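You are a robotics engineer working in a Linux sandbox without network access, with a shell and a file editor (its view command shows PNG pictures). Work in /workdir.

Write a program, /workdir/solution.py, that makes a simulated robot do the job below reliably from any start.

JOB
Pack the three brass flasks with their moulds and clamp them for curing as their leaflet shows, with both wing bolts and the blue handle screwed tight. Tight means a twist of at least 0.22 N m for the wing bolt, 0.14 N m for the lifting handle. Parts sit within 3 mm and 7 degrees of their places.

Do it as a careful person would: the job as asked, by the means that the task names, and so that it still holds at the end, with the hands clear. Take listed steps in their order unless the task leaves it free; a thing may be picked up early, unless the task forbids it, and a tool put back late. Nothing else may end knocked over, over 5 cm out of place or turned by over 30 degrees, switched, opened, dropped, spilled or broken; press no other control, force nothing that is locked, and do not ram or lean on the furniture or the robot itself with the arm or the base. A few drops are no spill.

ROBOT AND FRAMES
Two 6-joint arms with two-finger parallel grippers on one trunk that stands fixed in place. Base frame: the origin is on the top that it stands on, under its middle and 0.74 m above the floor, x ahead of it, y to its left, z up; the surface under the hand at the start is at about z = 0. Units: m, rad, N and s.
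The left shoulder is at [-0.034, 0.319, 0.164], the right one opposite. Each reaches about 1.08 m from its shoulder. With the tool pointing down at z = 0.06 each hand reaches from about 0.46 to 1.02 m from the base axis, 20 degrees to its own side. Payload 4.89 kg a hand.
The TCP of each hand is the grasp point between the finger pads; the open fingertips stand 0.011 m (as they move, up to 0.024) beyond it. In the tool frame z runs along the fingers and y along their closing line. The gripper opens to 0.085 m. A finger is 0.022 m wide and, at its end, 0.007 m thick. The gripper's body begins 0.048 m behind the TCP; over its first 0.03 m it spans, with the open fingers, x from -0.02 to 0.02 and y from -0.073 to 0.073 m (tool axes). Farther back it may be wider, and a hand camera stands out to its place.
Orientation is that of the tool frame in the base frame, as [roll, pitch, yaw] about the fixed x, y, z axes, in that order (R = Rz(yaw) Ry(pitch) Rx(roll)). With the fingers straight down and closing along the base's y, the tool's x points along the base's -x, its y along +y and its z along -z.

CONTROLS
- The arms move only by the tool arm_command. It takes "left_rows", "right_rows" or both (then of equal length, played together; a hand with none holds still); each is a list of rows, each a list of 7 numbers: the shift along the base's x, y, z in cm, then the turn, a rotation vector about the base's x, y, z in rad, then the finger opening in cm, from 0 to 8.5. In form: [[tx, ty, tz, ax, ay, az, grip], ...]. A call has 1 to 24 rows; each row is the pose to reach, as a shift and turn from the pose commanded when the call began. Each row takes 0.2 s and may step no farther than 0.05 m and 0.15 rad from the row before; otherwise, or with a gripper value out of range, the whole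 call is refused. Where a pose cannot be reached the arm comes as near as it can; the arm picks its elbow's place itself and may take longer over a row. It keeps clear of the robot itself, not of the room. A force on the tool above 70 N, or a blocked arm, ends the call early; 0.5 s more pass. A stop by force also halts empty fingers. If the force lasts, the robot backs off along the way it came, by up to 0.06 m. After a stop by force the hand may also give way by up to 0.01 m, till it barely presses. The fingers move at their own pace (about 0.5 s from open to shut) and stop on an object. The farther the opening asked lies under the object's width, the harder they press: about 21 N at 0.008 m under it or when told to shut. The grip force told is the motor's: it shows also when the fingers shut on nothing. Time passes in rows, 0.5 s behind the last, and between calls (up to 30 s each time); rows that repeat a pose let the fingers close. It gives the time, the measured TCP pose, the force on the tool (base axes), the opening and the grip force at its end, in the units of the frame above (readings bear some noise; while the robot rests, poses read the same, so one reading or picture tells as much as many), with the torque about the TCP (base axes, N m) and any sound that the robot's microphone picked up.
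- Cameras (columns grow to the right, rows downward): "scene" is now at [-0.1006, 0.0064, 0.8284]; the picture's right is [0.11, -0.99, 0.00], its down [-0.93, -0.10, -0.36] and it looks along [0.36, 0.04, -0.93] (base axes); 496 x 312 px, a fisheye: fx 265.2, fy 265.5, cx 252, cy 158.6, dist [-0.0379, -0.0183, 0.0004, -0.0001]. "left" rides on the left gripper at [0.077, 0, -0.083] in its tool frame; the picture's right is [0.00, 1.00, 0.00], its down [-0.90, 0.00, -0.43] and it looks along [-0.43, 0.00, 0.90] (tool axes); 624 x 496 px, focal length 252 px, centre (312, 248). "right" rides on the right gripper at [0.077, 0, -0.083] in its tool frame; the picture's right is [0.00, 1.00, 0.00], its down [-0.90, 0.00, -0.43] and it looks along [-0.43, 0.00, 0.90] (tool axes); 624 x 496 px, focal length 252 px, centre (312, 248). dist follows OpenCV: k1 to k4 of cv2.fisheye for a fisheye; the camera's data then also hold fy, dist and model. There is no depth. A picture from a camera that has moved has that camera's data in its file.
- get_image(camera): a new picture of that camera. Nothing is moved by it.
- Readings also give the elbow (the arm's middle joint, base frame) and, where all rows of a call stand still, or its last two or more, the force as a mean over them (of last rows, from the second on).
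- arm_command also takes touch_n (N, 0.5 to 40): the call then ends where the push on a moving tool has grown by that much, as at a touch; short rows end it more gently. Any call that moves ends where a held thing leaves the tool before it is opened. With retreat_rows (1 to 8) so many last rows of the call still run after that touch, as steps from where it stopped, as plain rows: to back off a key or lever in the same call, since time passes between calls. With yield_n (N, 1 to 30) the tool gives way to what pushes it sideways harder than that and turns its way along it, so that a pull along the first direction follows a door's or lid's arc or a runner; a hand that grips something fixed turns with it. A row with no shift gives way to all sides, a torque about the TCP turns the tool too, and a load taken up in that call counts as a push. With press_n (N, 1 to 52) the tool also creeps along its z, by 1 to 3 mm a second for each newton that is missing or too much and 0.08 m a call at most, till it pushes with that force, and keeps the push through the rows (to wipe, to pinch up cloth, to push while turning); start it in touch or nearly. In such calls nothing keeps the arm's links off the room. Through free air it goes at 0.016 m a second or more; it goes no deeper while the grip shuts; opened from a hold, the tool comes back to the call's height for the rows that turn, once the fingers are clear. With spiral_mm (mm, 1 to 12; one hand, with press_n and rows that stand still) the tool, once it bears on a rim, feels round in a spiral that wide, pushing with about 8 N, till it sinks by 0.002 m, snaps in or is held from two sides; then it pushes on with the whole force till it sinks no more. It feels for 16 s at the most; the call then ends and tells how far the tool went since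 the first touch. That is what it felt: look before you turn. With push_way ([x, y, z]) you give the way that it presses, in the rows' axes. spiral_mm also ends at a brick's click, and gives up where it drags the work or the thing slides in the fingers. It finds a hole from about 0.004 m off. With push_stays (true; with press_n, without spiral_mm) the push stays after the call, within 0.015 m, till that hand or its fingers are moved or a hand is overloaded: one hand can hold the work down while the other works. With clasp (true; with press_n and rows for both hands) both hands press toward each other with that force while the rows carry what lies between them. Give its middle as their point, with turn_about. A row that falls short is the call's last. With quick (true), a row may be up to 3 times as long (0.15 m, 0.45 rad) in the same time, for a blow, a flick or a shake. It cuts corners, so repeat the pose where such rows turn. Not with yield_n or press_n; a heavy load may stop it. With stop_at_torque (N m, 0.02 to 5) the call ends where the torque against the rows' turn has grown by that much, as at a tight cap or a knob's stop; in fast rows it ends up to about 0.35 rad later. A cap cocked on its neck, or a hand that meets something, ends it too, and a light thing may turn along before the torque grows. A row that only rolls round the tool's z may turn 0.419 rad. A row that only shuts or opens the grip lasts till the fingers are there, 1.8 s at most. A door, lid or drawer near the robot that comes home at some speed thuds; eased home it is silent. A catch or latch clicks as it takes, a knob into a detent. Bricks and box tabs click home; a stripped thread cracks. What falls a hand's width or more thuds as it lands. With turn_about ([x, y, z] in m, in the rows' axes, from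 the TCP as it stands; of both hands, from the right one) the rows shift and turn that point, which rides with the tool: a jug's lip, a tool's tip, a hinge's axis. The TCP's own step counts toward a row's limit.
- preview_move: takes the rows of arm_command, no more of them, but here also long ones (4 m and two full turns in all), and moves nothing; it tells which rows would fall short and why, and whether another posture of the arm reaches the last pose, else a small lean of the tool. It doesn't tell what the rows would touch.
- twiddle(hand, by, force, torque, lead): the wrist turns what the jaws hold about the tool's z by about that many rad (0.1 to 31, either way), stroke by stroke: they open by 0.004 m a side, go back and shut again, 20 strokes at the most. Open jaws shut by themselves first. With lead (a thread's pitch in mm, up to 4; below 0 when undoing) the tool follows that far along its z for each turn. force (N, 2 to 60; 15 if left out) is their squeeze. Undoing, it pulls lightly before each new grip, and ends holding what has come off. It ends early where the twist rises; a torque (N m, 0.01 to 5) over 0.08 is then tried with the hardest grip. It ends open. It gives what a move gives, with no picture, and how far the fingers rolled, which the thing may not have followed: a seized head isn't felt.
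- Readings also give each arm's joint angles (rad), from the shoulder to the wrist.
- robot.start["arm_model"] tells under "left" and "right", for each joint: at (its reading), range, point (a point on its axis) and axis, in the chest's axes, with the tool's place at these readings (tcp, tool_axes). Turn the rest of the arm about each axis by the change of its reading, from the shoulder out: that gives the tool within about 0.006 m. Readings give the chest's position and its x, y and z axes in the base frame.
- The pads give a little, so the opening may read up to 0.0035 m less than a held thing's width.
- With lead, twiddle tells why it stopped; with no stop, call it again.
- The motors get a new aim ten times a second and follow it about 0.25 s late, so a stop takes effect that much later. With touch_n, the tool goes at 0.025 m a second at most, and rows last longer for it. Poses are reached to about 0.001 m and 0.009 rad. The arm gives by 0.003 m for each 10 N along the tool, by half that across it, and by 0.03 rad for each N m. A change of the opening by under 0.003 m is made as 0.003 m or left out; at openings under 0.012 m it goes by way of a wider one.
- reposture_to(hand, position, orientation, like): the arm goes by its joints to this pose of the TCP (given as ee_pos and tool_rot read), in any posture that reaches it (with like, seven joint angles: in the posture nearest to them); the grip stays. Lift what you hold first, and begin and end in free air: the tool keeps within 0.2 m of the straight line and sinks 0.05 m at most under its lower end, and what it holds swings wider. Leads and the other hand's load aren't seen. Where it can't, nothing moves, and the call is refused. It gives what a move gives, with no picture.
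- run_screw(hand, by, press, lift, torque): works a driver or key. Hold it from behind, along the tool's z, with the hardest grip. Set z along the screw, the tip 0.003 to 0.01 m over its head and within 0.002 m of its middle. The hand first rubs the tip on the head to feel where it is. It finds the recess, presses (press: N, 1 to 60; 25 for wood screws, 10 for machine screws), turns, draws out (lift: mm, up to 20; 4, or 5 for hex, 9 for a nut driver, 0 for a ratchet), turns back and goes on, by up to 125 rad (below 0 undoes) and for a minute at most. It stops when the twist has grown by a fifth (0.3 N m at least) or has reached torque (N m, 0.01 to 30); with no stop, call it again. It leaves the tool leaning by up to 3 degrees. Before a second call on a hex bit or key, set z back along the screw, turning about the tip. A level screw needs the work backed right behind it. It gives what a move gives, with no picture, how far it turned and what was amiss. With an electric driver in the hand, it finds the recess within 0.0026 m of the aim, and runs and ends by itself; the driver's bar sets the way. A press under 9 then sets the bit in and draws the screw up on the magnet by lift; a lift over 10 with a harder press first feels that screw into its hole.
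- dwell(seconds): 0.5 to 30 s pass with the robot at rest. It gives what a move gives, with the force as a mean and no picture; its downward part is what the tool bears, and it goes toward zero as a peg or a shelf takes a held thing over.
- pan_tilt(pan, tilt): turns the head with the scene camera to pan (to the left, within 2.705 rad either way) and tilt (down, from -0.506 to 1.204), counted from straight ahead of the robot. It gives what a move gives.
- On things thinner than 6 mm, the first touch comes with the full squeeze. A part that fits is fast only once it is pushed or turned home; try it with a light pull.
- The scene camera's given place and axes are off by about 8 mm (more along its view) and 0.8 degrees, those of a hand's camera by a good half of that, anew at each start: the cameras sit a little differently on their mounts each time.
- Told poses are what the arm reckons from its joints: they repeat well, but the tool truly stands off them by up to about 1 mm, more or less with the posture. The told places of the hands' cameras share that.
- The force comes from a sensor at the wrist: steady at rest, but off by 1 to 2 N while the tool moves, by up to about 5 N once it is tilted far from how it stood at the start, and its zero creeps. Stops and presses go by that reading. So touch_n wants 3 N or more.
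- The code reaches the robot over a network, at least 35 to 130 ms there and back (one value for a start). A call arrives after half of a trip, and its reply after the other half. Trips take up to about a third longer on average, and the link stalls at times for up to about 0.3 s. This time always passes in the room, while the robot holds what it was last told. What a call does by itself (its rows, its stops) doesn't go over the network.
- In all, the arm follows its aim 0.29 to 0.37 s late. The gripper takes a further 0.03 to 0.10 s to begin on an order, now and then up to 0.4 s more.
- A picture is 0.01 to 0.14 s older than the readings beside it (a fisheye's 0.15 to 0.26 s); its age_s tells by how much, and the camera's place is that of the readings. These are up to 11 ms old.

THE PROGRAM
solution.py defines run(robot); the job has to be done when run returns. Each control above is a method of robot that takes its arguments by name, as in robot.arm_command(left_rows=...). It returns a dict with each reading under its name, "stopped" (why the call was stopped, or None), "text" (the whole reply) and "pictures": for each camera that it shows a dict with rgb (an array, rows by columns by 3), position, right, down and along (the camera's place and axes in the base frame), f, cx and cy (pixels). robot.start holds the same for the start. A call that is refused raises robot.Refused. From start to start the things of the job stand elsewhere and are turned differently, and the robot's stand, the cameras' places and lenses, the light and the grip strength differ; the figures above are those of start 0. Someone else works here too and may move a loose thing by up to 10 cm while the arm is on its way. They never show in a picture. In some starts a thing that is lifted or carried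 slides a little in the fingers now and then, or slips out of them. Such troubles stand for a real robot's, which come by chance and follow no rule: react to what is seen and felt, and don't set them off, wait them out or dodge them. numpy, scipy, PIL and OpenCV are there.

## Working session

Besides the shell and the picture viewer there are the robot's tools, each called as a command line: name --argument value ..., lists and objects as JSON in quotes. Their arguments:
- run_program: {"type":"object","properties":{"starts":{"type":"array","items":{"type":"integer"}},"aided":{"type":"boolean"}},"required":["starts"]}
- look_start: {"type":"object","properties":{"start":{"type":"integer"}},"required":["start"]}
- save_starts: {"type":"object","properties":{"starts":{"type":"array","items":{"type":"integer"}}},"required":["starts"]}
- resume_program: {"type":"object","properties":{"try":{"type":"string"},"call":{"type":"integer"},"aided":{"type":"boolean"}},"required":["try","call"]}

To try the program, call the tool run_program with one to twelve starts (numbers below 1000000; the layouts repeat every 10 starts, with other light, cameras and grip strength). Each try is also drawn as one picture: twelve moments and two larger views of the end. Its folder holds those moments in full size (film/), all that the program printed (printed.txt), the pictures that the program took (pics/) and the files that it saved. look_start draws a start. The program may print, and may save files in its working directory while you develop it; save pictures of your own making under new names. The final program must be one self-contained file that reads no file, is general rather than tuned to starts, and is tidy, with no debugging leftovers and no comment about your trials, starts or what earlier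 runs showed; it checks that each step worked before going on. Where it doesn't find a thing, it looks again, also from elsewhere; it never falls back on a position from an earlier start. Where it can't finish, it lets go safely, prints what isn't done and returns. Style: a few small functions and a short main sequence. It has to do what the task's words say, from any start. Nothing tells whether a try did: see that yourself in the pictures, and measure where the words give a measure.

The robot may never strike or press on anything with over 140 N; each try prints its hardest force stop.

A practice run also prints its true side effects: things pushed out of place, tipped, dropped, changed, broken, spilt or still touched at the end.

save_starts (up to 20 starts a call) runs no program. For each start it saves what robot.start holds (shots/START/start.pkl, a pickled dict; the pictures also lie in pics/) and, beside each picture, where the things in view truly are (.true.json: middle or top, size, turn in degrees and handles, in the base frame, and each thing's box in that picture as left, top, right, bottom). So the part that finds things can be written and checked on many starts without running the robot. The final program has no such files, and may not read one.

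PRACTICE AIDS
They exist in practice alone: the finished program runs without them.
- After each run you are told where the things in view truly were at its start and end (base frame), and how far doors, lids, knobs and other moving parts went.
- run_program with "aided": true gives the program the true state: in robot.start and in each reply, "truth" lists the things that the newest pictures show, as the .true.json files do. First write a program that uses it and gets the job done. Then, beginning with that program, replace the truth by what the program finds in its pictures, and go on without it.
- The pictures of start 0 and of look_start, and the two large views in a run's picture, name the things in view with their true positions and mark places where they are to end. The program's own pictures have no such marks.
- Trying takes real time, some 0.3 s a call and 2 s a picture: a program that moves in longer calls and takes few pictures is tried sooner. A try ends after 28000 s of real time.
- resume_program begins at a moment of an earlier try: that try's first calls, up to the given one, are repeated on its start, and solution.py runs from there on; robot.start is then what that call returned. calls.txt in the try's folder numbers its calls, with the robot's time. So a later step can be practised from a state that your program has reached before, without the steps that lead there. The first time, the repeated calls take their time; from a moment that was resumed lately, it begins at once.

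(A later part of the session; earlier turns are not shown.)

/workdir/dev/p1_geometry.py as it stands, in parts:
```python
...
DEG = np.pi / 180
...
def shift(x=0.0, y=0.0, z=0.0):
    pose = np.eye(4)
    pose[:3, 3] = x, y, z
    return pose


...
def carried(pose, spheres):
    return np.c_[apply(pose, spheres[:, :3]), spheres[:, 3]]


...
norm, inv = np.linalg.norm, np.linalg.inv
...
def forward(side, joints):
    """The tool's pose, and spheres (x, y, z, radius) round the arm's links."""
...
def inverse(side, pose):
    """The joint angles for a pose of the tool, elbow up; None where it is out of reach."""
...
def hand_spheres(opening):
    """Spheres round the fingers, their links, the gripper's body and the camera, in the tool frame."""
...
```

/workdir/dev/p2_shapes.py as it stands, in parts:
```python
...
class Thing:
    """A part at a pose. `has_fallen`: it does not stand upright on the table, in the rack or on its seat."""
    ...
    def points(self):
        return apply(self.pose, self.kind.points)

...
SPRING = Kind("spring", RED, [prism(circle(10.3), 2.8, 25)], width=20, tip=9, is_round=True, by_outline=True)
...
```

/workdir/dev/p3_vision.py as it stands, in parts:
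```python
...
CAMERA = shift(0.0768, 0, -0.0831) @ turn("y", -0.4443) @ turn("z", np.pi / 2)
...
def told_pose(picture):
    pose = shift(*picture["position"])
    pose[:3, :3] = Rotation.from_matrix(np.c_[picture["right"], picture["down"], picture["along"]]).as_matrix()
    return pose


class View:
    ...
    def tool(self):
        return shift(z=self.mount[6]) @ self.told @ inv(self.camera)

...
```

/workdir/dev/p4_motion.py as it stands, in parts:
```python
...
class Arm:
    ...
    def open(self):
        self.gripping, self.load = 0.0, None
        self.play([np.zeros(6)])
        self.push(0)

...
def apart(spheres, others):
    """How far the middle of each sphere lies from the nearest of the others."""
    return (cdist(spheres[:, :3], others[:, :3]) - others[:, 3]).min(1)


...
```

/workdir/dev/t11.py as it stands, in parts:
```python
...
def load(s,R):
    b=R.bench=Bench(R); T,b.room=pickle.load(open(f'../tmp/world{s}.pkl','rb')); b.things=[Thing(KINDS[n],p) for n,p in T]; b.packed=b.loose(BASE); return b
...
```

View /workdir/tmp/v.png

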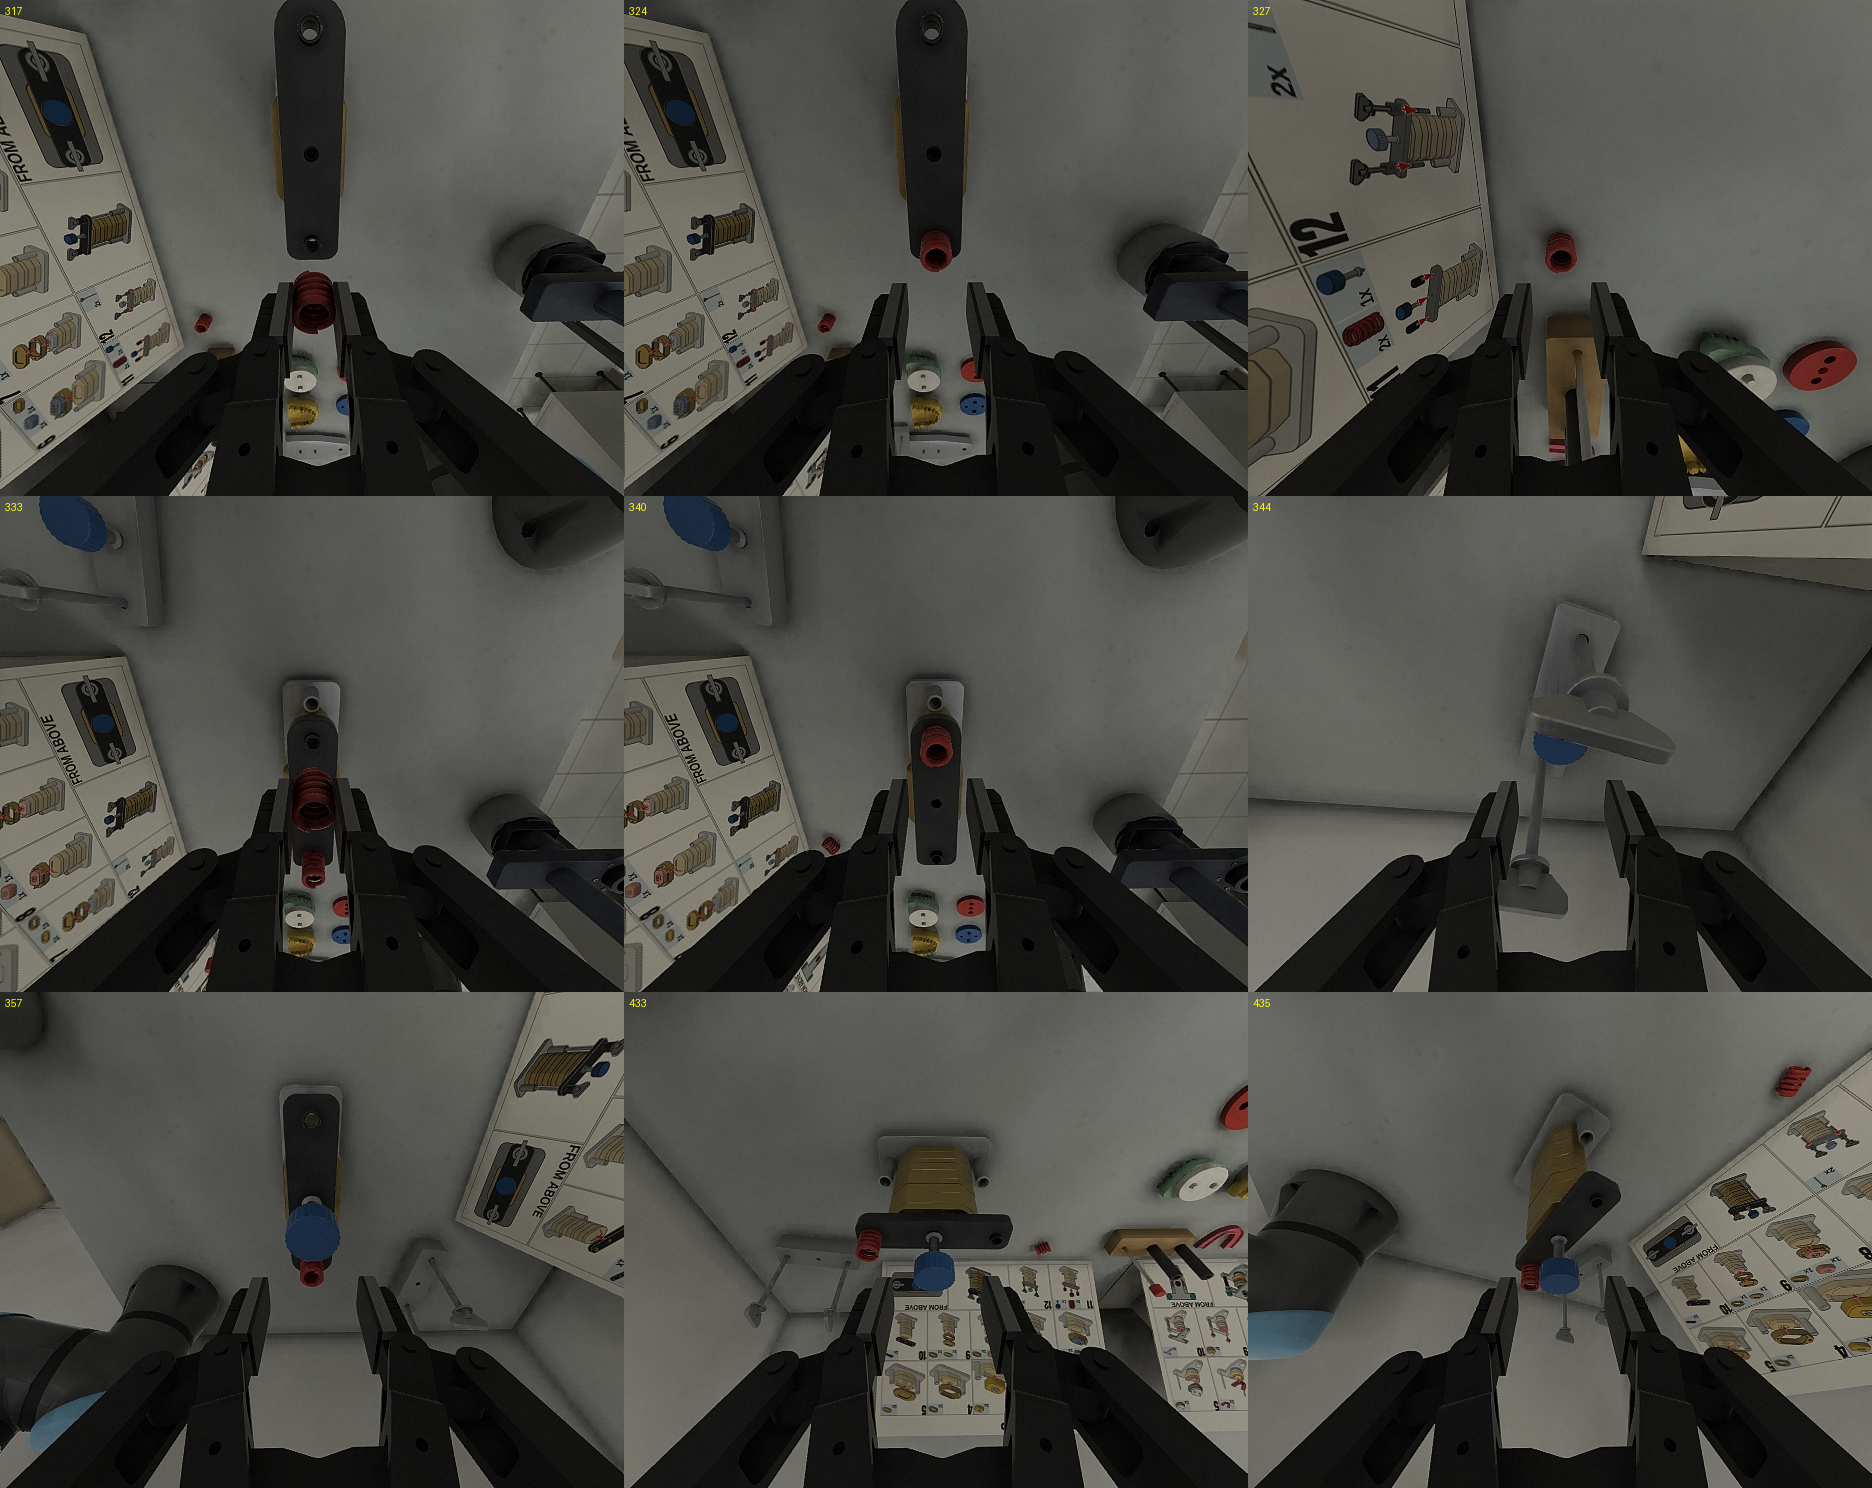

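```bash
cd /workdir/dev; cat p4_motion.py
```

```text
# ---------------------------------------------------------------- moving

WIDE, PLAY, SQUEEZE = 0.085, 0.009, 0.008
RISE, PITCH, GIVE, READING_ERROR = 0.055, 0.00125, 0.00033, 0.0016


def holding(load, width):
    """Spheres round the hand and its load."""
    return np.vstack([hand_spheres(width), np.insert(load.points[::6], 3, 0.003, axis=1)])


class Arm:
    """An arm with its hand and camera.

    `aim`: the pose last commanded; `gripping`: the width gripped; `load`: what is carried, in the tool frame;
    `source`: the thing as it lay before, and the sideways approach by which it was taken;
    `camera`: the camera's told place on the tool, which is the usual one unless it clearly differs.
    """

    def __init__(self, robot, side):
        self.robot, self.side, self.reading = robot, side, robot.start
        self.mount, self.bias, self.out_of_reach = np.zeros(7), np.zeros(3), []
        self.aim, self.opening, self.gripping, self.pushing = self.pose, WIDE, 0.0, 0
        self.load = self.source = None
        away = (inv(self.pose) @ told_pose(robot.start["pictures"][side]) - CAMERA)[:3, 3]
        self.camera = shift(*away * (np.abs(away) > READING_ERROR)) @ CAMERA

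    def read(self, name):
        return np.array(self.reading[f"{self.side}_{name}"])

    @property
    def pose(self):
        pose = shift(*self.read("ee_pos") + self.bias + self.mount[6] * UP)
        pose[:3, :3] = Rotation.from_euler("xyz", self.read("tool_rot")).as_matrix()
        return pose

    @property
    def joints(self):
        return np.delete(self.read("joint angles"), 2)

    @property
    def hand(self):
        return holding(self.load, self.gripping) if self.load else hand_spheres(self.gripping or self.opening)

    def send(self, steps, **options):
        opening = max(self.gripping - SQUEEZE, 0) if self.gripping else self.opening
        rows = [[*(step * [100, 100, 100, 1, 1, 1]).tolist(), 100 * opening] for step in steps]
        try:
            self.reading = self.robot.arm_command(**{f"{self.side}_rows": rows}, **options)
        except self.robot.Refused as refusal:
            raise NoWay(refusal) from refusal
        if self.gripping and abs(self.read("grip_width") - self.gripping) > 0.003:
            self.aim, self.load = self.pose, None
            raise Failed(f"the {self.side} hand does not hold its part")
        return self.reading["stopped"]

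    def play(self, steps, **stop):
        """Plays six-vectors counted from the aim, and tells whether the stop asked for ended them."""
        way, stopped = steps[-1], self.send(steps, **stop)
        goal = self.aim = moved(self.aim, way)
        if stopped and way.any():
            self.aim = moved(goal, way * (offset(goal, self.pose) @ way) / (way @ way))
        miss = offset(self.aim, self.pose) * [1, 1, not self.pushing, 1, 1, 1]
        if norm(miss[:3]) > 0.005 or norm(miss[3:]) > 0.05 or stopped and not stop:
            is_held_back = not stopped and norm(self.read("force")) > 10
            self.aim = goal if is_held_back else self.pose
            self.out_of_reach.append(goal)
            raise Failed(stopped or "the hand is held back") if stopped or is_held_back else NoWay("the arm fell short")
        self.aim = moved(self.aim, 0.2 * miss)
        return bool(stopped)

    def close(self, width):
        self.gripping = width
        self.play([np.zeros(6)])

    def open(self):
        self.gripping, self.load = 0.0, None
        self.play([np.zeros(6)])
        self.push(0)

    def push(self, newtons):
        """Bears down on what is gripped: the hand is sent as far below its aim as the arm gives under that force."""
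        more, self.pushing = newtons - self.pushing, newtons
        if more:
            self.send([np.array([0, 0, -GIVE * more, 0, 0, 0])])

    def press(self, **search):
        self.send([np.zeros(6)] * 2, press_n=6, push_way=[0, 0, -1], **search)
        self.aim = self.pose

    def follow(self, poses):
        poses = [pose for leg in itertools.pairwise([self.aim, *poses]) for pose in stages(*leg)]
        for first in range(0, len(poses), 23):
            self.play([offset(self.aim, pose) for pose in poses[first:first + 23]])

    def line(self, pose, **stop):
        return self.play([offset(self.aim, stage) for stage in stages(self.aim, pose)], **stop)

    def roll(self, angle, rise=0.0):
        """Turns clockwise about the vertical."""
        way = np.array([0, 0, rise, 0, 0, -angle])
        self.play([way * share for share in np.linspace(0, 1, int(abs(angle) / 0.41) + 2)[1:]])

    def sweep(self, start, end):
        """Moves along a straight line in joint space."""
        ends = np.linspace(start, end, 25)
        steps = np.array([offset(*pair) for pair in itertools.pairwise(forward(self.side, q)[0] for q in ends)])
        count = int(24 * max(norm(steps[:, :3], axis=1).max() / 0.04, norm(steps[:, 3:], axis=1).max() / 0.125)) + 1
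        self.follow([forward(self.side, q)[0] for q in [*np.linspace(start, end, count + 1)[1:], end]])

    def look(self):
        """A new view. The camera's place is told more truly than the tool's, so it corrects the latter."""
        picture = self.robot.get_image(camera=self.side)["pictures"][self.side]
        view = View(picture, self.mount, float(self.read("grip_width")), self.camera)
        self.bias += (view.tool - self.pose)[:3, 3]
        return view


# ---------------------------------------------------------------- keeping clear

READY = np.array([0.0, 0.0, 0.5, 0.5, np.pi / 2, 0.0])
REST = {"left": READY, "right": np.array([1.2, 0.0, 0.4, 0.4, np.pi / 2, 1.2])}
MAST = np.vstack([beads((0, 0, 0, 52), (0, 0, 60, 52), 3), beads((55, 0, 105, 32), (-60, 0, 105, 40), 5),
                  beads((15, 0, 120, 38), (-240, 0, 730, 38), 18), beads((-100, 0, 840, 85), (-200, 0, 840, 85), 2)])
PEDESTAL = beads((60, -420, 0, 96), (60, -420, 170, 86), 5)
# The controller keeps the fingers' knuckles well away from the foot of either arm.
KNUCKLES, FEET = beads((0, -54, -45, 15), (0, 54, -45, 15), 2), beads((60, -420, 25, 114), (60, 420, 25, 114), 2)
OVERHANG = 0.106
WALL = [(0, 0), (500, 0), (500, 2000), (0, 2000)]
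LEVERS = np.array([0.8, 0.8, 0.6, 0.35, 0.3, 0.1])


def ridge(frame, profile, low=-2000, high=2000):
    """A solid with a profile of (x, z) in mm, drawn out along the frame's y."""
    return planes_of(prism(np.array(profile, float), low, high, axes=(0, 2, 1))) @ inv(frame)


def floor(height):
    return ridge(shift(z=height), [(-2000, 0), (2000, 0), (2000, -500), (-2000, -500)])


class Bench:
    """The things on the table, those that are packed, those whose place is unsure, and the solids of the room."""

    def __init__(self, robot):
        self.left, self.right = self.arms = [Arm(robot, side) for side in ("left", "right")]
        self.things, self.packed, self.unsure, self.first_views = [], [], set(), []
        self.next_seat, self.left_edge, self.is_settled = np.eye(4), -np.inf, False
        self.strokes, self.torques = collections.Counter(), collections.Counter()
        self.room = [floor(0.06), ridge(np.eye(4), [(300, 0), (900, 0), (900, 200), (300, 200)]),
                     ridge(shift(y=-0.53) @ turn("z", -np.pi / 2), WALL)]

    def other(self, arm):
        return self.right if arm is self.left else self.left

    def without(self, *things):
        bench = copy.copy(self)
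        bench.things = [thing for thing in self.things if thing not in things]
        return bench

    def gap(self, points):
        """How far some points keep from all things, seen from above."""
        return cdist(points[::3, :2], np.vstack([thing.points[::3, :2] for thing in self.things])).min()

    def loose(self, kind):
        return [thing for thing in self.things if thing.kind is kind and thing not in self.packed]


class Space:
    """All that one arm has to keep clear of, with the other arm where it is or at the given joints."""

    def __init__(self, bench, arm, other_joints=None, extra=()):
        other = bench.other(arm)
        tool, links = forward(other.side, other.joints if other_joints is None else other_joints)
        self.side, self.out_of_reach, self.pedestal = arm.side, arm.out_of_reach, carried(MIRROR[arm.side], PEDESTAL)
        self.spheres = np.vstack([MAST, carried(MIRROR[other.side], PEDESTAL), grown(links, 0.015),
                                  grown(carried(tool, other.hand), 0.008)])
        self.solids = np.vstack([[*bench.room, *extra], *(thing.solids for thing in bench.things)])

    def pinch(self, joints, hand, margin=0.0):
        """By how much the arm lacks ample room, in mm; infinite where it comes too close to something."""
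        if joints is None:
            return np.inf
        tool, links = forward(self.side, joints)
        hand = carried(tool, hand)
        own = np.vstack([hand, links])
        heights = np.maximum(self.solids[..., :3] @ own[:, :3].T + self.solids[..., 3:], 0)
        gaps = np.minimum(np.hypot(heights[:, :20].max(1), heights[:, 20:].max(1)).min(0), apart(own, self.spheres))
        body = np.vstack([self.pedestal, grown(links[:20], 0.022)])
        gaps[:len(hand)] = np.minimum(gaps[:len(hand)], apart(hand, body))
        gaps, radii = np.r_[gaps, apart(carried(tool, KNUCKLES), FEET)] - margin, np.r_[own[:, 3], KNUCKLES[:, 3]]
        return np.inf if (gaps < 1.1 * radii).any() else max((1.7 * radii - gaps).max(), 0) / MM

    def pinch_at(self, poses, hand):
        """The worst pinch over tool poses that follow each other without the wrist having to unwind."""
        joints = [inverse(self.side, pose) for pose in poses]
        if any(q is None for q in joints) or np.abs(np.diff(joints, axis=0)).max(initial=0) > 1.5:
            return np.inf
        if any((np.abs(pose - bad) < [0.15, 0.15, 0.15, 0.025]).all() for bad in self.out_of_reach for pose in poses):
            return np.inf
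        worst = 0.0
        for q in joints:
            worst = max(worst, self.pinch(q, hand)) if worst < np.inf else worst
        return worst

    def is_free(self, start, end, hand, margin=0.0):
        count = int(span(start, end) / 0.02) + 2
        return all(self.pinch(q, hand, margin) < np.inf for q in np.linspace(start, end, count)[1:])

    def has_exit(self, pose, hand):
        joints = inverse(self.side, pose)
        return any(self.pinch(q, hand, 0.014) < np.inf for q in exits(self, joints, hand))


def apart(spheres, others):
    """How far the middle of each sphere lies from the nearest of the others."""
    return (cdist(spheres[:, :3], others[:, :3]) - others[:, 3]).min(1)


def span(*joints):
    return (np.abs(np.diff(joints, axis=0)) @ LEVERS).sum()


def exits(space, joints, hand, margin=0.0):
    """The joints themselves and those that can be reached from them by rising or drawing back."""
    tool, upright = forward(space.side, joints)[0], np.r_[joints[0], READY[1:5], joints[5]]
    ways = [inverse(space.side, shift(z=height) @ tool) for height in (0.04, 0.08, 0.13, 0.2)]
    ways += [inverse(space.side, shift(z=0.035) @ tool @ shift(y=aside)) for aside in (-0.035, 0.035)]
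    ways += [joints + share * (upright - joints) for share in (0.15, 0.3, 0.6, 1.0)]
    yield tuple(joints)
    yield from (tuple(q) for q in ways if q is not None and space.is_free(joints, q, hand, margin))


def route(bench, arm, goal, end_margin):
    """The shortest of some ways over the things to the goal's joints, with a wide margin if there is one."""
    start, hand = arm.joints, arm.hand
    near, far = Space(bench, arm), Space(bench, arm, extra=[floor(0.028)])
    if near.pinch(goal, hand, end_margin) < np.inf:
        ends = [list(exits(near, joints, hand, -0.003)) for joints in (start, goal)]
        for margin in (0.014, 0.004):
            is_free = functools.cache(lambda a, b: far.is_free(np.array(a), np.array(b), hand, margin))
            firsts, lasts = ([q for q in end if is_free(q, q)] for end in ends)
            ways = [(a, *hub, b) for a in firsts for b in lasts for hub in ([], [tuple(READY)])]
            for way in sorted(ways, key=lambda way: span(start, *way, goal)):
                if all(is_free(*leg) for leg in itertools.pairwise(way)):
                    return [start, *way, goal]
        arm.out_of_reach.append(forward(arm.side, goal)[0])
    raise NoWay(f"the {arm.side} arm finds no free way")


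def swing(bench, arm, goal, margin=0.0):
    for leg in itertools.pairwise(route(bench, arm, goal, margin)):
        if span(*leg):
            arm.sweep(*leg)


def travel(bench, arm, pose, margin=-0.002):
    swing(bench, arm, inverse(arm.side, pose), margin)


def rest(bench, arm):
    if span(arm.joints, REST[arm.side]) > 0.03 and not arm.load:
        swing(bench, arm, REST[arm.side])
        arm.opening = WIDE
```

```bash
cd /workdir/dev; cat p1_geometry.py p2_shapes.py; sed -n 1,40p t11.py
```

```text
"""Packs three dental flasks and clamps them, as the FLASK CLAMP leaflet shows.

Parts are found and measured by fitting edge models to the hand cameras' pictures; the same
models serve to plan grasps and paths. Poses are 4 x 4 matrices in the base frame, in metres.
"""
import collections
import contextlib
import copy
import functools
import itertools

import cv2
import numpy as np
from scipy.spatial.distance import cdist
from scipy.spatial.transform import Rotation

MM = 0.001
DEG = np.pi / 180
UP = np.array([0.0, 0.0, 1.0])


class Failed(Exception):
    """A step did not work."""


class NoWay(Failed):
    """The arm cannot get there safely."""


# ---------------------------------------------------------------- geometry

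def shift(x=0.0, y=0.0, z=0.0):
    pose = np.eye(4)
    pose[:3, 3] = x, y, z
    return pose


def turn(axis, angle):
    i, j = {"x": (1, 2), "y": (2, 0), "z": (0, 1)}[axis]
    pose = np.eye(4)
    pose[i, i] = pose[j, j] = np.cos(angle)
    pose[j, i], pose[i, j] = np.sin(angle), -np.sin(angle)
    return pose


def twist(step):
    """The pose of a six-vector: a shift and a rotation vector."""
    pose = shift(*step[:3])
    pose[:3, :3] = Rotation.from_rotvec(step[3:6]).as_matrix()
    return pose


def moved(pose, step):
    """The pose shifted, and turned about its own origin, along the base's axes."""
    return shift(*pose[:3, 3]) @ twist(step) @ shift(*-pose[:3, 3]) @ pose


def offset(start, end):
    """The six-vector that moves one pose to another."""
    return np.r_[end[:3, 3] - start[:3, 3], Rotation.from_matrix(end[:3, :3] @ start[:3, :3].T).as_rotvec()]


def stages(start, end):
    """Poses along the straight way from one to another, near enough together to be rows of a command."""
    way = offset(start, end)
    count = int(max(norm(way[:3]) / 0.042, norm(way[3:]) / 0.132)) + 1
    return [moved(start, way * (k + 1) / count) for k in range(count)]


def apply(pose, points):
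    return points @ pose[:3, :3].T + pose[:3, 3]


def carried(pose, spheres):
    return np.c_[apply(pose, spheres[:, :3]), spheres[:, 3]]


def grown(spheres, margin):
    return spheres + [0, 0, 0, margin]


def heading(pose):
    return np.arctan2(pose[1, 0], pose[0, 0])


def unit(vectors):
    return vectors / np.maximum(norm(vectors, axis=-1, keepdims=True), 1e-12)


def pointing_down(yaw, tilt=0.0):
    """Tool axes with the camera on the side of yaw and the fingertips tilted away from it."""
    return turn("z", yaw) @ turn("y", tilt) @ turn("x", np.pi)


norm, inv = np.linalg.norm, np.linalg.inv


# ---------------------------------------------------------------- the arms

SHOULDER = np.array([0.06, -0.42, 0.164])
UPPER_ARM, FOREARM, SIDE_OFFSET, WRIST, TOOL = 0.425, 0.392, 0.134, 0.1, 0.242
TOOL_AT_ZERO = np.array([[-1.0, 0, 0, 0], [0, 0, 1, TOOL], [0, 1, 0, 0], [0, 0, 0, 1]])
MIRROR = {"right": np.eye(4), "left": np.diag([1.0, -1, 1, 1])}
JOINT_LOW = np.array([-2.0, -1.5, 0.25, -1.0, 0.5, -2.98])
JOINT_HIGH = np.array([2.0, 1.85, 2.8, 4.6, 2.64, 2.98])


def forward(side, joints):
    """The tool's pose, and spheres (x, y, z, radius) round the arm's links."""
    shoulder = MIRROR[side] @ shift(*SHOULDER) @ turn("z", joints[0]) @ turn("y", joints[1])
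    elbow = shoulder @ shift(z=UPPER_ARM) @ turn("y", joints[2])
    wrist = elbow @ shift(z=FOREARM) @ turn("y", -joints[3])
    tool = wrist @ shift(WRIST, SIDE_OFFSET) @ turn("x", -joints[4]) @ turn("y", joints[5]) @ TOOL_AT_ZERO
    return tool @ MIRROR[side], np.vstack([carried(*link) for link in zip((shoulder, elbow, wrist), LINKS)])


def inverse(side, pose):
    """The joint angles for a pose of the tool, elbow up; None where it is out of reach."""
    centre = shift(*-SHOULDER) @ MIRROR[side] @ pose @ MIRROR[side] @ inv(TOOL_AT_ZERO)
    radius = norm(centre[:2, 3])
    if radius < SIDE_OFFSET + 0.02:
        return None
    pan = np.arctan2(centre[1, 3], centre[0, 3]) - np.arcsin(SIDE_OFFSET / radius)
    local = turn("z", -pan) @ centre
    pitch = np.arctan2(-local[0, 1], -local[2, 1])
    out, up = local[0, 3] - WRIST * np.cos(pitch), local[2, 3] + WRIST * np.sin(pitch)
    cosine = (out ** 2 + up ** 2 - UPPER_ARM ** 2 - FOREARM ** 2) / (2 * UPPER_ARM * FOREARM)
    bend = np.arccos(np.clip(cosine, -1, 1))
    lift = np.arctan2(out, up) - np.arctan2(FOREARM * np.sin(bend), UPPER_ARM + FOREARM * cosine)
    joints = np.array([pan, lift, bend, lift + bend - pitch, np.arccos(np.clip(local[1, 1], -1, 1)),
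                       np.arctan2(-local[1, 0], local[1, 2])])
    return joints if (joints > JOINT_LOW).all() and (joints < JOINT_HIGH).all() else None


def beads(start, end, count):
    """Spheres in a row, from and to (x, y, z, radius) in mm."""
    return np.linspace(start, end, count) * MM


LINKS = [np.vstack([beads((0, 40, 0, 62), (0, 150, 0, 62), 4), beads((0, 138, 50, 50), (0, 138, 400, 50), 8)]),
         np.vstack([beads((0, 10, 0, 60), (0, 150, 0, 60), 4), beads((0, 7, 50, 42), (0, 7, 390, 42), 9)]),
         np.vstack([beads((0, -15, 0, 42), (0, 130, 0, 42), 5), beads((-20, 134, 0, 42), (110, 134, 0, 42), 5)])]


def fingertip(opening):
    """How far the fingertips stand beyond the TCP."""
    return np.sqrt(0.0575 ** 2 - (opening / 2 - 0.0056) ** 2) - 0.033


@functools.lru_cache
def hand_spheres(opening):
    """Spheres round the fingers, their links, the gripper's body and the camera, in the tool frame."""
    gap, tip = opening / 2 / MM, fingertip(opening) / MM
    knuckle, elbow = (gap + 25, tip - 51), (55 + min(gap, 25) * 0.3, -60 - gap * 0.55)
    rows = [beads((0, 0, -118, 40), (0, 0, -260, 42), 7), beads((0, -22, -72, 21), (0, 22, -72, 21), 3),
            beads((81, -5, -97, 22), (81, 5, -97, 22), 2), beads((45, 0, -118, 9), (62, 0, -110, 9), 2),
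            beads((-42, 0, -92, 19), (-42, 0, -110, 19), 2)]
    for s in (-1, 1):
        rows += [beads((x, s * (gap + 3.5), tip - 3, 3.5), (x, s * (gap + 3.5), tip - 36, 3.5), 6) for x in (-8, 0, 8)]
        for x in (-1, 1):
            rows += [beads((7 * x, s * (gap + 9), tip - 12, 4.5), (9 * x, s * (gap + 10), tip - 44, 6), 5),
                     beads((11 * x, s * knuckle[0], knuckle[1], 8), (11 * x, s * elbow[0], elbow[1], 8), 5),
                     beads((12 * x, s * (gap + 7), tip - 50, 8), (12 * x, s * 13, -78, 8), 4)]
    return np.vstack(rows)


# ---------------------------------------------------------------- the parts, in mm

def rounded(a, b, r):
    angles = np.concatenate([np.linspace(k, k + 1, 5) for k in range(4)]) * np.pi / 2
    corners = np.repeat([[1, 1], [-1, 1], [-1, -1], [1, -1]], 5, axis=0) * [a - r, b - r]
    return corners + r * np.c_[np.cos(angles), np.sin(angles)]


def circle(r, x=0.0, count=20):
    angles = np.arange(count) * 2 * np.pi / count
    return np.c_[x + r * np.cos(angles), r * np.sin(angles)]


def prism(outline, low, high=None, axes=(0, 1, 2)):
    """The two end faces of an extruded outline; with one height, the rim of a hole or a pocket."""
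    return np.array([np.c_[outline, np.full(len(outline), z)][:, axes] for z in (low, high) if z is not None]) * MM


def planes_of(faces):
    """Twenty side planes and two end planes (normal, -distance) of a convex prism."""
    low, high = faces
    axis = unit(high[0] - low[0])
    sides = unit(np.cross(np.roll(low, -1, axis=0) - low, axis))
    sides *= np.sign(((low - low.mean(0)) * sides).sum())
    pick = np.arange(20) % len(low)
    normals, corners = np.vstack([sides[pick], -axis, axis]), np.vstack([low[pick], low[0], high[0]])
    return np.c_[normals, -(normals * corners).sum(1)]


def edges_of(faces):
    """Rows of: point, tangent, the normals of the two faces that meet there, 1 if it shows only as an outline."""
    first, ahead = faces[0], np.roll(faces, -1, axis=1)
    if len(faces) == 1:
        lines = [(first, ahead[0], UP, UP, 0)]
    else:
        normals = planes_of(faces)[:, :3]
        sides = normals[:len(first)]
        lines = [(first, ahead[0], sides, normals[20], 0), (faces[1], ahead[1], sides, normals[21], 0),
                 (first, faces[1], sides, np.roll(sides, 1, axis=0), 1)]
    rows = []
    for *vectors, smooth in lines:
        for start, end, one, other in zip(*np.broadcast_arrays(*vectors)):
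            count = max(1, round(norm(end - start) / 0.0025))
            rows += [np.r_[start + (k + 0.5) / count * (end - start), unit(end - start), one, other, smooth]
                     for k in range(count)]
    return np.array(rows)


class Kind:
    """A sort of part: its colour, its shape (main body first), its width in the jaws, how low the fingertips may go.

    `by_outline`: only its outline is matched, in a picture that brings out its colour.
    """

    def __init__(self, name, colour, prisms, width=0.0, tip=0.0, hollow=False, is_round=False, by_outline=False):
        self.name, self.colour, self.body, self.width, self.tip = name, colour, prisms[0], width * MM, tip * MM
        self.hollow, self.is_round, self.by_outline = hollow, is_round, by_outline
        self.solids = np.array([planes_of(faces) for faces in prisms if len(faces) == 2])
        self.edges = np.vstack([edges_of(faces) for faces in prisms])
        self.edges[:, 12] += by_outline
        self.points, self.middle = self.edges[:, :3], self.body.mean((0, 1))


class Thing:
    """A part at a pose. `has_fallen`: it does not stand upright on the table, in the rack or on its seat."""

    def __init__(self, kind, pose, has_fallen=False):
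        self.kind, self.pose, self.has_fallen = kind, pose, has_fallen

    @property
    def solids(self):
        return self.kind.solids @ inv(self.pose)

    @property
    def points(self):
        return apply(self.pose, self.kind.points)

    @property
    def place(self):
        return self.pose[:3, 3]

    @property
    def middle(self):
        return apply(self.pose, self.kind.middle)

    def nudged(self, change):
        """Its pose after a change, given in its own axes, about its middle."""
        return self.pose @ shift(*self.kind.middle) @ change @ shift(*-self.kind.middle)


def as_one(things):
    """Several things as one rigid kind, whose frame is the base frame."""
    kind, edges = copy.copy(things[0].kind), []
    for thing in things:
        vectors = thing.kind.edges[:, 3:12].reshape(-1, 3) @ thing.pose[:3, :3].T
        edges.append(np.c_[thing.points, vectors.reshape(-1, 9), thing.kind.edges[:, 12]])
    kind.solids, kind.edges = np.vstack([thing.solids for thing in things]), np.vstack(edges)
    kind.points, kind.middle = kind.edges[:, :3], things[0].middle
    return kind


@functools.cache
def silhouette(kind):
    """The mere outline of a part's body, which a fit finds from farther off than the part's many edges."""
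    return Kind(kind.name, kind.colour, [kind.body], hollow=kind.hollow, is_round=kind.is_round, by_outline=True)


OCTAGON = np.array([(45.8, -8.1), (45.8, 8.1), (27.8, 23.9), (-27.8, 23.9),
                    (-45.8, 8.1), (-45.8, -8.1), (-27.8, -23.9), (27.8, -23.9)])
POCKET, BOSS = rounded(25.3, 15.2, 8.9), rounded(24.7, 14.6, 8.4)
WING = np.array([(-8.2, 132), (8.2, 132), (21.8, 145), (21.8, 152),
                 (19.6, 154.2), (-19.6, 154.2), (-21.8, 152), (-21.8, 145)])
POSTS, RACK_HOLES, PINS = (-60, 60), (-52.2, 52.2), (-38.5, 38.5)
BRASS, STEEL, RED = (-0.25, 0.8, -0.17), (0.0, 0.0, 0.0), (-0.4, 1.0, 0.45)

BASE = Kind("base", STEEL, [prism(rounded(73.8, 35.9, 11.7), 0, 14), prism(POCKET, 14)]
            + [prism(circle(9, x), 14, 62.4) for x in POSTS] + [prism(circle(6.6, x), 62.4) for x in POSTS],
            width=72, tip=3)
LOWER = Kind("lower half", BRASS,
             [prism(OCTAGON, 3.1, 18.8), prism(BOSS, 0, 3.1), prism(rounded(30.8, 20.7, 13.2), 18.8)]
             + [prism(circle(2.4, x, 8), 18.8, 29.3) for x in PINS], width=48, tip=5)
UPPER = Kind("upper half", BRASS, [prism(OCTAGON, 0, 17.9), prism(rounded(29.9, 19.9, 12.5), 17.9)]
             + [prism(circle(2.8, x, 8), 17.9) for x in PINS], width=48, tip=3, hollow=True)
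LID = Kind("lid", BRASS, [prism(OCTAGON, 3.8, 12.1), prism(rounded(29.3, 19.3, 12), 0, 3.8), prism(POCKET, 12.1)],
           width=48, tip=4.2)
FLASK = (LOWER, UPPER, LID)
MOULD = [prism(rounded(29.65, 19.5, 12.6), 2, 18.7), prism(rounded(28.15, 18, 11.1), 20.7)]
MOULDS = [Kind(f"{name} mould", colour, MOULD, width=38.5, tip=13) for name, colour in (
    ("yellow", (0.0, 0.95, -0.28)), ("blue", (0.0, -0.39, 0.08)), ("pink", (0.15, 0.44, 0.16)))]
PLATE = Kind("pressure plate", (-0.8, 0.0, 0.0),
             [prism(rounded(74.5, 18.8, 10.7), 3.2, 14.1), prism(BOSS, 0, 3.2), prism(circle(4.4, 0, 12), 14.1)]
             + [prism(circle(5.9, x, 12), 14.1, 20) for x in POSTS] + [prism(circle(4.5, x, 12), 20) for x in POSTS],
             width=38, tip=4.5)
SPRING = Kind("spring", RED, [prism(circle(10.3), 2.8, 25)], width=20, tip=9, is_round=True, by_outline=True)
HANDLE = Kind("handle", (-0.4, -1.1, 0.0), [prism(circle(17.2), 41.3, 58), prism(circle(5, 0, 12), 11.5, 41.3),
                                            prism(circle(8.3), 7.5, 9.1), prism(circle(3.8, 0, 12), 0, 7.5)],
              width=34, tip=42, is_round=True)
ROD = [prism(circle(3.8, 0, 12), 0, 130)]
HEAD = [prism(WING, -2.9, 2.9, axes=(2, 0, 1)), prism(circle(6, 0, 12), 132, 145.5), prism(circle(10.7), 130, 132)]
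BOLT = Kind("wing bolt", STEEL, ROD + HEAD, width=44, tip=142)
BOLT_HEAD, BOLT_SHAFT = Kind("bolt's head", STEEL, HEAD), Kind("bolt's shaft", STEEL, ROD)
RACK = Kind("rack", STEEL, [prism(rounded(70.1, 22.2, 4.3), 0, 33.6)]
            + [prism(circle(4.3, x, 12), 33.6) for x in (0, *RACK_HOLES)])
from t10 import *
import lib
KINDS={k.name:k for k in [*KIT,BOLT,RACK]}
def load(s,R):
    b=R.bench=Bench(R); T,b.room=pickle.load(open(f'../tmp/world{s}.pkl','rb')); b.things=[Thing(KINDS[n],p) for n,p in T]; b.packed=b.loose(BASE); return b
class V: pass
def look(arm): v=V(); v.tool=arm.aim; return v
def sb(bench,arm,own):
    v=views_from(bench, bench.other(arm), side_vantages(arm), 1)[0]; rest(bench,bench.other(arm))
    out.append('side%+.0f'%(((heading(v.tool)-heading(arm.aim))/DEG+180)%360-180))
def stub():
    sd=lib.set_down; lib.set_down=lambda *a:sd(*a) or True
    Arm.look=look; lib.visible_edges=lambda *a:[]; Arm.press=lambda a,**k:None; lib.sight_load=lib.sight_spring=lambda v,l:None; lib.find_screw=lambda v,t:None; lib.sight_bolt=sb; lib.fit=lambda *a,**k:None; lib.support=lambda *a,**k:1
    def sv(b): room=b.room; b.room=Bench(b.left.robot).room; travel(b,b.left,OVERVIEW[0]); b.right.sweep(b.right.joints,READY); rest(b,b.right); b.room=room; rest(b,b.left); out.append('rv%d'%len(views_from(b,b.right,vantages(b.packed[0].place),9)))
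    lib.survey=sv; su=lib.views_of_stack; lib.views_of_stack=lambda b,n:(lambda v:out.append("sv"+",".join("%.0f"%(heading(x.tool)/DEG%360) for x in v)) or v)(su(b,n)); lib.recover=lambda b:b.unsure.clear()
    n=[0]; bs=lib.best_slide; so=lib.slide_out; last=[]
    def best_slide(*a): last[:]=[bs(*a)]; return last[0]
    def slide_out(b,t,*a):
        try: so(b,t,*a)
        except NoWay: raise
        except Failed:
            arm,path=last[0]; w=(path[5]-path[4])[:3,3]; t.pose=shift(*w*(1-.012/norm(w)))@t.pose; out.append('DRAW%s%s yaw%.0f tilt%.0f'%(arm.side[0],w.round(3),heading(path[0])/DEG,np.arccos(-path[0][2,2])/DEG)); raise
    lib.best_slide=best_slide; lib.slide_out=slide_out; dr=lib.slide_in_reach
    def dir_(b):
        p=b.packed[0].place; t0=time.time(); dr(b); d=b.packed[0].place-p
        out.append(('PULL%s'%(d*1000).round() if d.any() else '')+'(%.1fs)'%(time.time()-t0))
    lib.slide_in_reach=dir_
    def st(arm,kind,angle,torque,free):
        arm.roll(angle,0); n[0]+=1; return n[0]%2==0
    lib.stroke=st
    tk=lib.take
    def take(b,t,p):
        sp=Space(b,p.arm,REST[b.other(p.arm).side]); g=p.grip; tl=np.arcsin(-g.pose[0,2]); d=(g.pose-grip_on(t.kind,tl))[:3,3]*1000; pin=sp.pinch_at(approach(t.pose@g.spin@g.pose,g.aside),hand_spheres(g.opening))
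        out.append(t.kind.name[:3]+('R' if p.arm.side=='right' else '')+('%+.0f'%(tl/DEG) if abs(tl)>.01 else '')+('x%.0f'%d[0] if abs(d[0])>1 else '')+('s' if g.aside else '')+('^' if d[2]>1 else '')+('n' if g.opening<t.kind.width+.008 else '')+('(%.0f)'%pin if pin>2.5 else ''))
        return tk(b,t,p)
    lib.take=take; tg=lib.reach_screw
    def gs(b,t): a,x=tg(b,t); out.append('turn:'+a.side[0]); return a,x
    lib.reach_screw=gs
out=[]
if __name__=='__main__':
```

```bash
cd /workdir/dev; export OMP_NUM_THREADS=1; cat t10.py | head -30; cat lib.py | head -20; cat > t101.py <<'E'
from rl import *
p=json.load(open('../runs/054_start88/pics/333_left.json')); tool=told_pose(p)@inv(CAMERA)
print(tool.round(3)); print('tilt',np.arccos(-tool[2,2])/DEG)
p=json.load(open('../runs/054_start88/pics/340_left.json')); t2=told_pose(p)@inv(CAMERA); print(t2[:3,3])
spring=Thing(SPRING,shift(.313,-.099,.155))
for dz in (0,-.03,-.055,-.065):
    t=shift(z=dz)@tool; q=inverse('left',t); _,links=forward('left',q); h=carried(t,hand_spheres(.029))
    print(dz,'hand gap mm',(apart(np.c_[spring.points,0*spring.points[:,0]],h).min()*1000).round(),'links',(apart(np.c_[spring.points,0*spring.points[:,0]],links).min()*1000).round())
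E
python3 t101.py; sed -n 325,345p ../runs/054_start88/calls.txt
```

```text
from t9 import *
def why(sp,q,h):
    if q is None: print('unreachable'); return
    tool,links=forward(sp.side,q); hand=carried(tool,h); own=np.vstack([hand,links])
    H=np.maximum(sp.solids[...,:3]@own[:,:3].T+sp.solids[...,3:],0); g=np.hypot(H[:,:20].max(1),H[:,20:].max(1))/own[:,3]
    i,j=np.unravel_index(g.argmin(),g.shape); a=apart(own,sp.spheres)/own[:,3]; c=apart(hand,np.vstack([sp.pedestal,links[:20]]))/hand[:,3]
    k=a.argmin(); print('solid',i,'sphere',j,'of',len(hand),own[j],'%.2f'%g.min(),'| spheres %.2f'%a.min(),own[k],sp.spheres[(cdist(own[k:k+1,:3],sp.spheres[:,:3])-sp.spheres[:,3]).argmin()],'| self %.2f'%c.min())
if __name__=='__main__':
    b=Bench(Fake(0)); travel(b,b.left,OVERVIEW[0]); sp=Space(b,b.right); h=b.right.hand
    for f in np.linspace(0,1,5): why(sp,READY*(1-f)+f*REST['right'],h)
import sys,pickle,json,time,os
sys.path.insert(0,'/workdir')
from dev.tools import gain,grid
for _f in os.environ.get('PARTS','p1_geometry p2_shapes p3_vision').split(): exec(compile(open(f'/workdir/dev/{_f}.py').read(),_f,'exec'))
np.set_printoptions(precision=4,suppress=True,linewidth=200)
def things_of(r): return r['truth']['things'] if isinstance(r['truth'],dict) else r['truth']
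def true_things(s):
    seen={}
    for c in ['scene','right','left']:
        for t in json.load(open(f'/workdir/shots/{s}/pics/000_{c}.true.json'))['things']: seen[(t['name'],tuple(t['centre']))]=t
    for _,r in pickle.load(open(f'/workdir/runs/006_start{s}/log.pkl','rb')):
        for t in things_of(r): seen[(t['name'],tuple(t['centre']))]=t
    return list(seen.values())
def load_views(s,mount,tags=('survey',)):
    return [View(r['pictures']['left'],mount,.085) for t,r in pickle.load(open(f'/workdir/runs/006_start{s}/log.pkl','rb')) if t in tags]
def draw(view,things,scene=(),k=2):
    im=np.clip(np.exp(np.dstack([view.colours[...,0]+view.colours[...,1]/2.4+view.colours[...,2]/3.6,view.colours[...,0]-view.colours[...,2]/1.8,view.colours[...,0]-view.colours[...,1]/2.4+view.colours[...,2]/3.6]))*135-12,0,255).astype('u1')
    im=cv2.resize(im,None,fx=k,fy=k,interpolation=cv2.INTER_CUBIC)
    for t in things:
        ix=visible_edges(view,t,scene)
[[-0.006 -1.    -0.     0.312]
 [-1.     0.006  0.002 -0.22 ]
 [-0.002  0.    -1.     0.242]
 [ 0.     0.     0.     1.   ]]
tilt 0.10677260469954102
[ 0.3116 -0.2196  0.2434]
0 hand gap mm 109.0 links 262.0
-0.03 hand gap mm 101.0 links 232.0
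-0.055 hand gap mm 98.0 links 207.0
-0.065 hand gap mm 94.0 links 197.0
325 587.9 s arm_command
326 588.8 s arm_command
327 591.2 s arm_command
328 592.4 s arm_command
329 593.3 s arm_command
330 595.8 s arm_command
331 597.4 s arm_command
332 598.3 s arm_command
333 599.3 s arm_command
334 601.7 s arm_command
335 602.9 s arm_command
336 603.8 s arm_command
337 606.2 s arm_command
338 607.8 s arm_command
339 608.7 s arm_command
340 609.7 s arm_command
341 612.1 s arm_command
342 613.2 s arm_command
343 614.2 s arm_command
344 616.7 s arm_command
345 618.3 s arm_command
```

```bash
cd /workdir; paste <(grep get_image runs/054_start88/calls.txt) <(ls runs/054_start88/pics/*.png | grep -v /000_ | xargs -n1 basename) | sed -n 66,82p; sed -n 292,322p runs/054_start88/calls.txt | tr '\n' ';'; echo; grep -h "set_down" -A0 -B3 runs/05[0-3]*/log.txt | grep -A3 sight_spring | grep set_down | cut -c1-140 | head -40
```

```text
249 466.7 s get_image	287_left.png
254 474.7 s get_image	292_left.png
257 479.0 s get_image	295_left.png
264 489.8 s get_image	303_left.png
269 497.7 s get_image	308_left.png
271 501.1 s get_image	310_left.png
277 511.2 s get_image	317_left.png
284 522.0 s get_image	324_left.png
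287 526.4 s get_image	327_left.png
293 537.5 s get_image	333_left.png
299 545.4 s get_image	340_left.png
303 554.1 s get_image	344_left.png
310 565.2 s get_image	351_left.png
315 572.5 s get_image	357_left.png
317 575.6 s get_image	359_left.png
388 679.7 s get_image	433_left.png
390 683.2 s get_image	435_left.png
292 537.4 s arm_command;293 537.5 s get_image;294 538.6 s arm_command;295 541.4 s arm_command;296 542.6 s arm_command;297 543.7 s arm_command;298 545.3 s arm_command;299 545.4 s get_image;300 551.3 s arm_command;301 552.7 s arm_command;302 554.0 s arm_command;303 554.1 s get_image;304 556.3 s arm_command;305 557.9 s arm_command;306 559.0 s arm_command;307 560.8 s arm_command;308 562.5 s arm_command;309 565.1 s arm_command;310 565.2 s get_image;311 566.6 s arm_command;312 569.6 s arm_command;313 570.8 s arm_command;314 572.4 s arm_command;315 572.5 s get_image;316 575.5 s arm_command;317 575.6 s get_image;318 576.7 s arm_command;319 578.9 s arm_command;320 580.4 s arm_command;321 581.6 s arm_command;322 582.5 s arm_command;
 237  431.4 set_down left True miss [-0.1  0.1 -0.8 -0.1 -0.1 -0.2] F [0.9 0.4 0.7]
 251  456.7 set_down left True miss [ 0.2  0.1 -0.4 -0.3 -0.1 -0.2] F [ 0.9 -0.8  1.3]
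 335  774.5 set_down left True miss [-0.5  0.5  0.6 -0.8  0.1  0. ] F [ 0.6  0.4 -0.3]
 348  794.2 set_down left True miss [ 0.4 -0.  -0.3  0.1  0.   0.1] F [0.3 0.1 0.5]
 277  536.5 set_down left True miss [0.  0.2 1.1 0.1 0.  0. ] F [ 0.1 -0.3 -0.2]
 292  559.6 set_down left True miss [-0.7 -0.2 -0.8  0.1  0.  -0. ] F [ 0.1 -0.2  0.8]
 513 1044.4 set_down left True miss [-0.7 -0.2  0.1 -0.1 -0.1  0.1] F [ 0.4 -0.7  1. ]
 526 1063.2 set_down left True miss [-0.  -0.3 -1.1 -0.3 -0.1  0.1] F [ 0.1 -0.1  1.4]
 238  419.3 set_down left True miss [ 0.2 -0.7 -0.7  0.2 -0.1  0.2] F [0.  0.1 0.9]
 251  439.7 set_down left True miss [ 0.6 -0.1 -0.3 -0.4 -0.2  0.2] F [ 0.8 -0.1  0.8]
 302  615.9 set_down left True miss [-0.1 -1.   0.1 -0.  -0.3  0.1] F [-0.6  0.4  0.3]
 317  640.6 set_down left True miss [-0.6  0.   0.4 -0.  -0.7  0.1] F [-0.6  0.3  0.2]
 232  427.9 set_down left True miss [ 0.1 -0.4 -0.5  0.   0.1 -0.1] F [-0.6  0.4  1.4]
 248  458.2 set_down left True miss [ 0.8 -0.2 -0.   0.3 -0.1 -0.1] F [-0.9  0.2  1.2]
 530 1134.6 set_down left False miss [ 0.4 -0.2  5.6 -0.2 -0.4 -0.5] F [1.  1.4 6.6]
 536 1141.9 set_down left True miss [-0.5 -0.3  1.5 -0.3  0.3  0.4] F [ 0.2 -0.7  0.1]
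 549 1161.1 set_down left True miss [ 0.3 -0.5 -0.6 -0.2 -0.2 -0. ] F [ 0.1 -0.6  0.9]
 279  560.0 set_down left True miss [ 0.2 -0.6 -0.2 -0.1 -0.3 -0. ] F [0.1 0.1 1.6]
 294  584.1 set_down left True miss [ 0.2 -0.5 -0.2 -0.1 -0.1  0.2] F [ 0.  -0.9  2. ]
 232  431.2 set_down left True miss [ 0.4 -0.3  0.1  0.1 -0.2  0.1] F [ 0.4 -0.1  1.3]
 245  452.0 set_down left True miss [ 0.6 -0.1 -0.2 -0.3 -0.2  0.2] F [0.1 0.4 1.6]
 274  511.8 set_down left True miss [ 0.2 -0.2  0.1 -0.2  0.2  0.1] F [ 0.1 -1.   1.6]
 289  535.7 set_down left True miss [-0.8 -0.2 -2.1  0.   0.  -0.1] F [ 0.5 -1.1  0.9]
 237  415.2 set_down left True miss [-1.2 -1.1 -0.5 -0.1 -0.2  0.1] F [0.6 0.  0.4]
 250  435.7 set_down left True miss [ 0.5 -0.4 -0.3 -0.1 -0.2  0.1] F [ 0.2 -0.1  0.4]
 233  424.1 set_down left True miss [-0.6  0.  -0.2 -0.2  0.1  0.2] F [-0.3  0.1  1.6]
 249  468.5 set_down left True miss [ 0.9 -0.6 -1.3  0.2 -0.2 -0.2] F [0.2 2.7 5.6]
 279  561.8 set_down left True miss [ 0.3  0.  -0.4  0.1  0.1  0. ] F [-0.4 -0.3  1.2]
 295  588.9 set_down left True miss [ 2.  -0.7  0.1  0.1  0.2  0.1] F [-0.5 -0.3  1.5]
 268  508.5 set_down left True miss [ 0.5  0.2 -0.5  0.  -0.3  0.1] F [0.1 0.4 2.2]
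 282  530.4 set_down left True miss [ 0.7 -0.8  0.4 -0.3 -0.3 -0.1] F [-0.1  0.1  1.7]
 282  520.8 set_down left True miss [ 0.4 -0.4 -0.2 -0.  -0.2 -0.1] F [ 0.2 -0.1  0.8]
 297  543.5 set_down left True miss [-0.  -0.  -0.2  0.1 -0.2 -0.1] F [ 0.4 -0.5  0.5]
 378  872.2 set_down left True miss [ 0.1  0.4 -0.3 -0.  -0.1 -0.1] F [-0.2 -0.2  1.3]
 298  609.8 set_down left True miss [-0.6  0.4  1.3  0.  -0.2 -0.2] F [-0.3 -0.3  0. ]
 312  631.3 set_down left True miss [ 0.3 -1.  -0.5  0.  -0.1  0.2] F [-0.2  0.   1.6]
 273  527.0 set_down left True miss [ 0.   0.1 -0.1 -0.   0.   0.1] F [-0.3 -0.3 -0.1]
 288  550.4 set_down left True miss [-0.6 -0.1  0.4 -0.   0.1  0. ] F [-0.3  0.1  0.8]
 274  501.1 set_down left True miss [ 0.3  1.4 -0.7 -0.  -0.2  0.1] F [ 0.3 -0.4  1. ]
 287  521.5 set_down left True miss [-0.2 -0.2 -0.  -0.2  0.2 -0.1] F [ 0.6 -1.   1.4]
```

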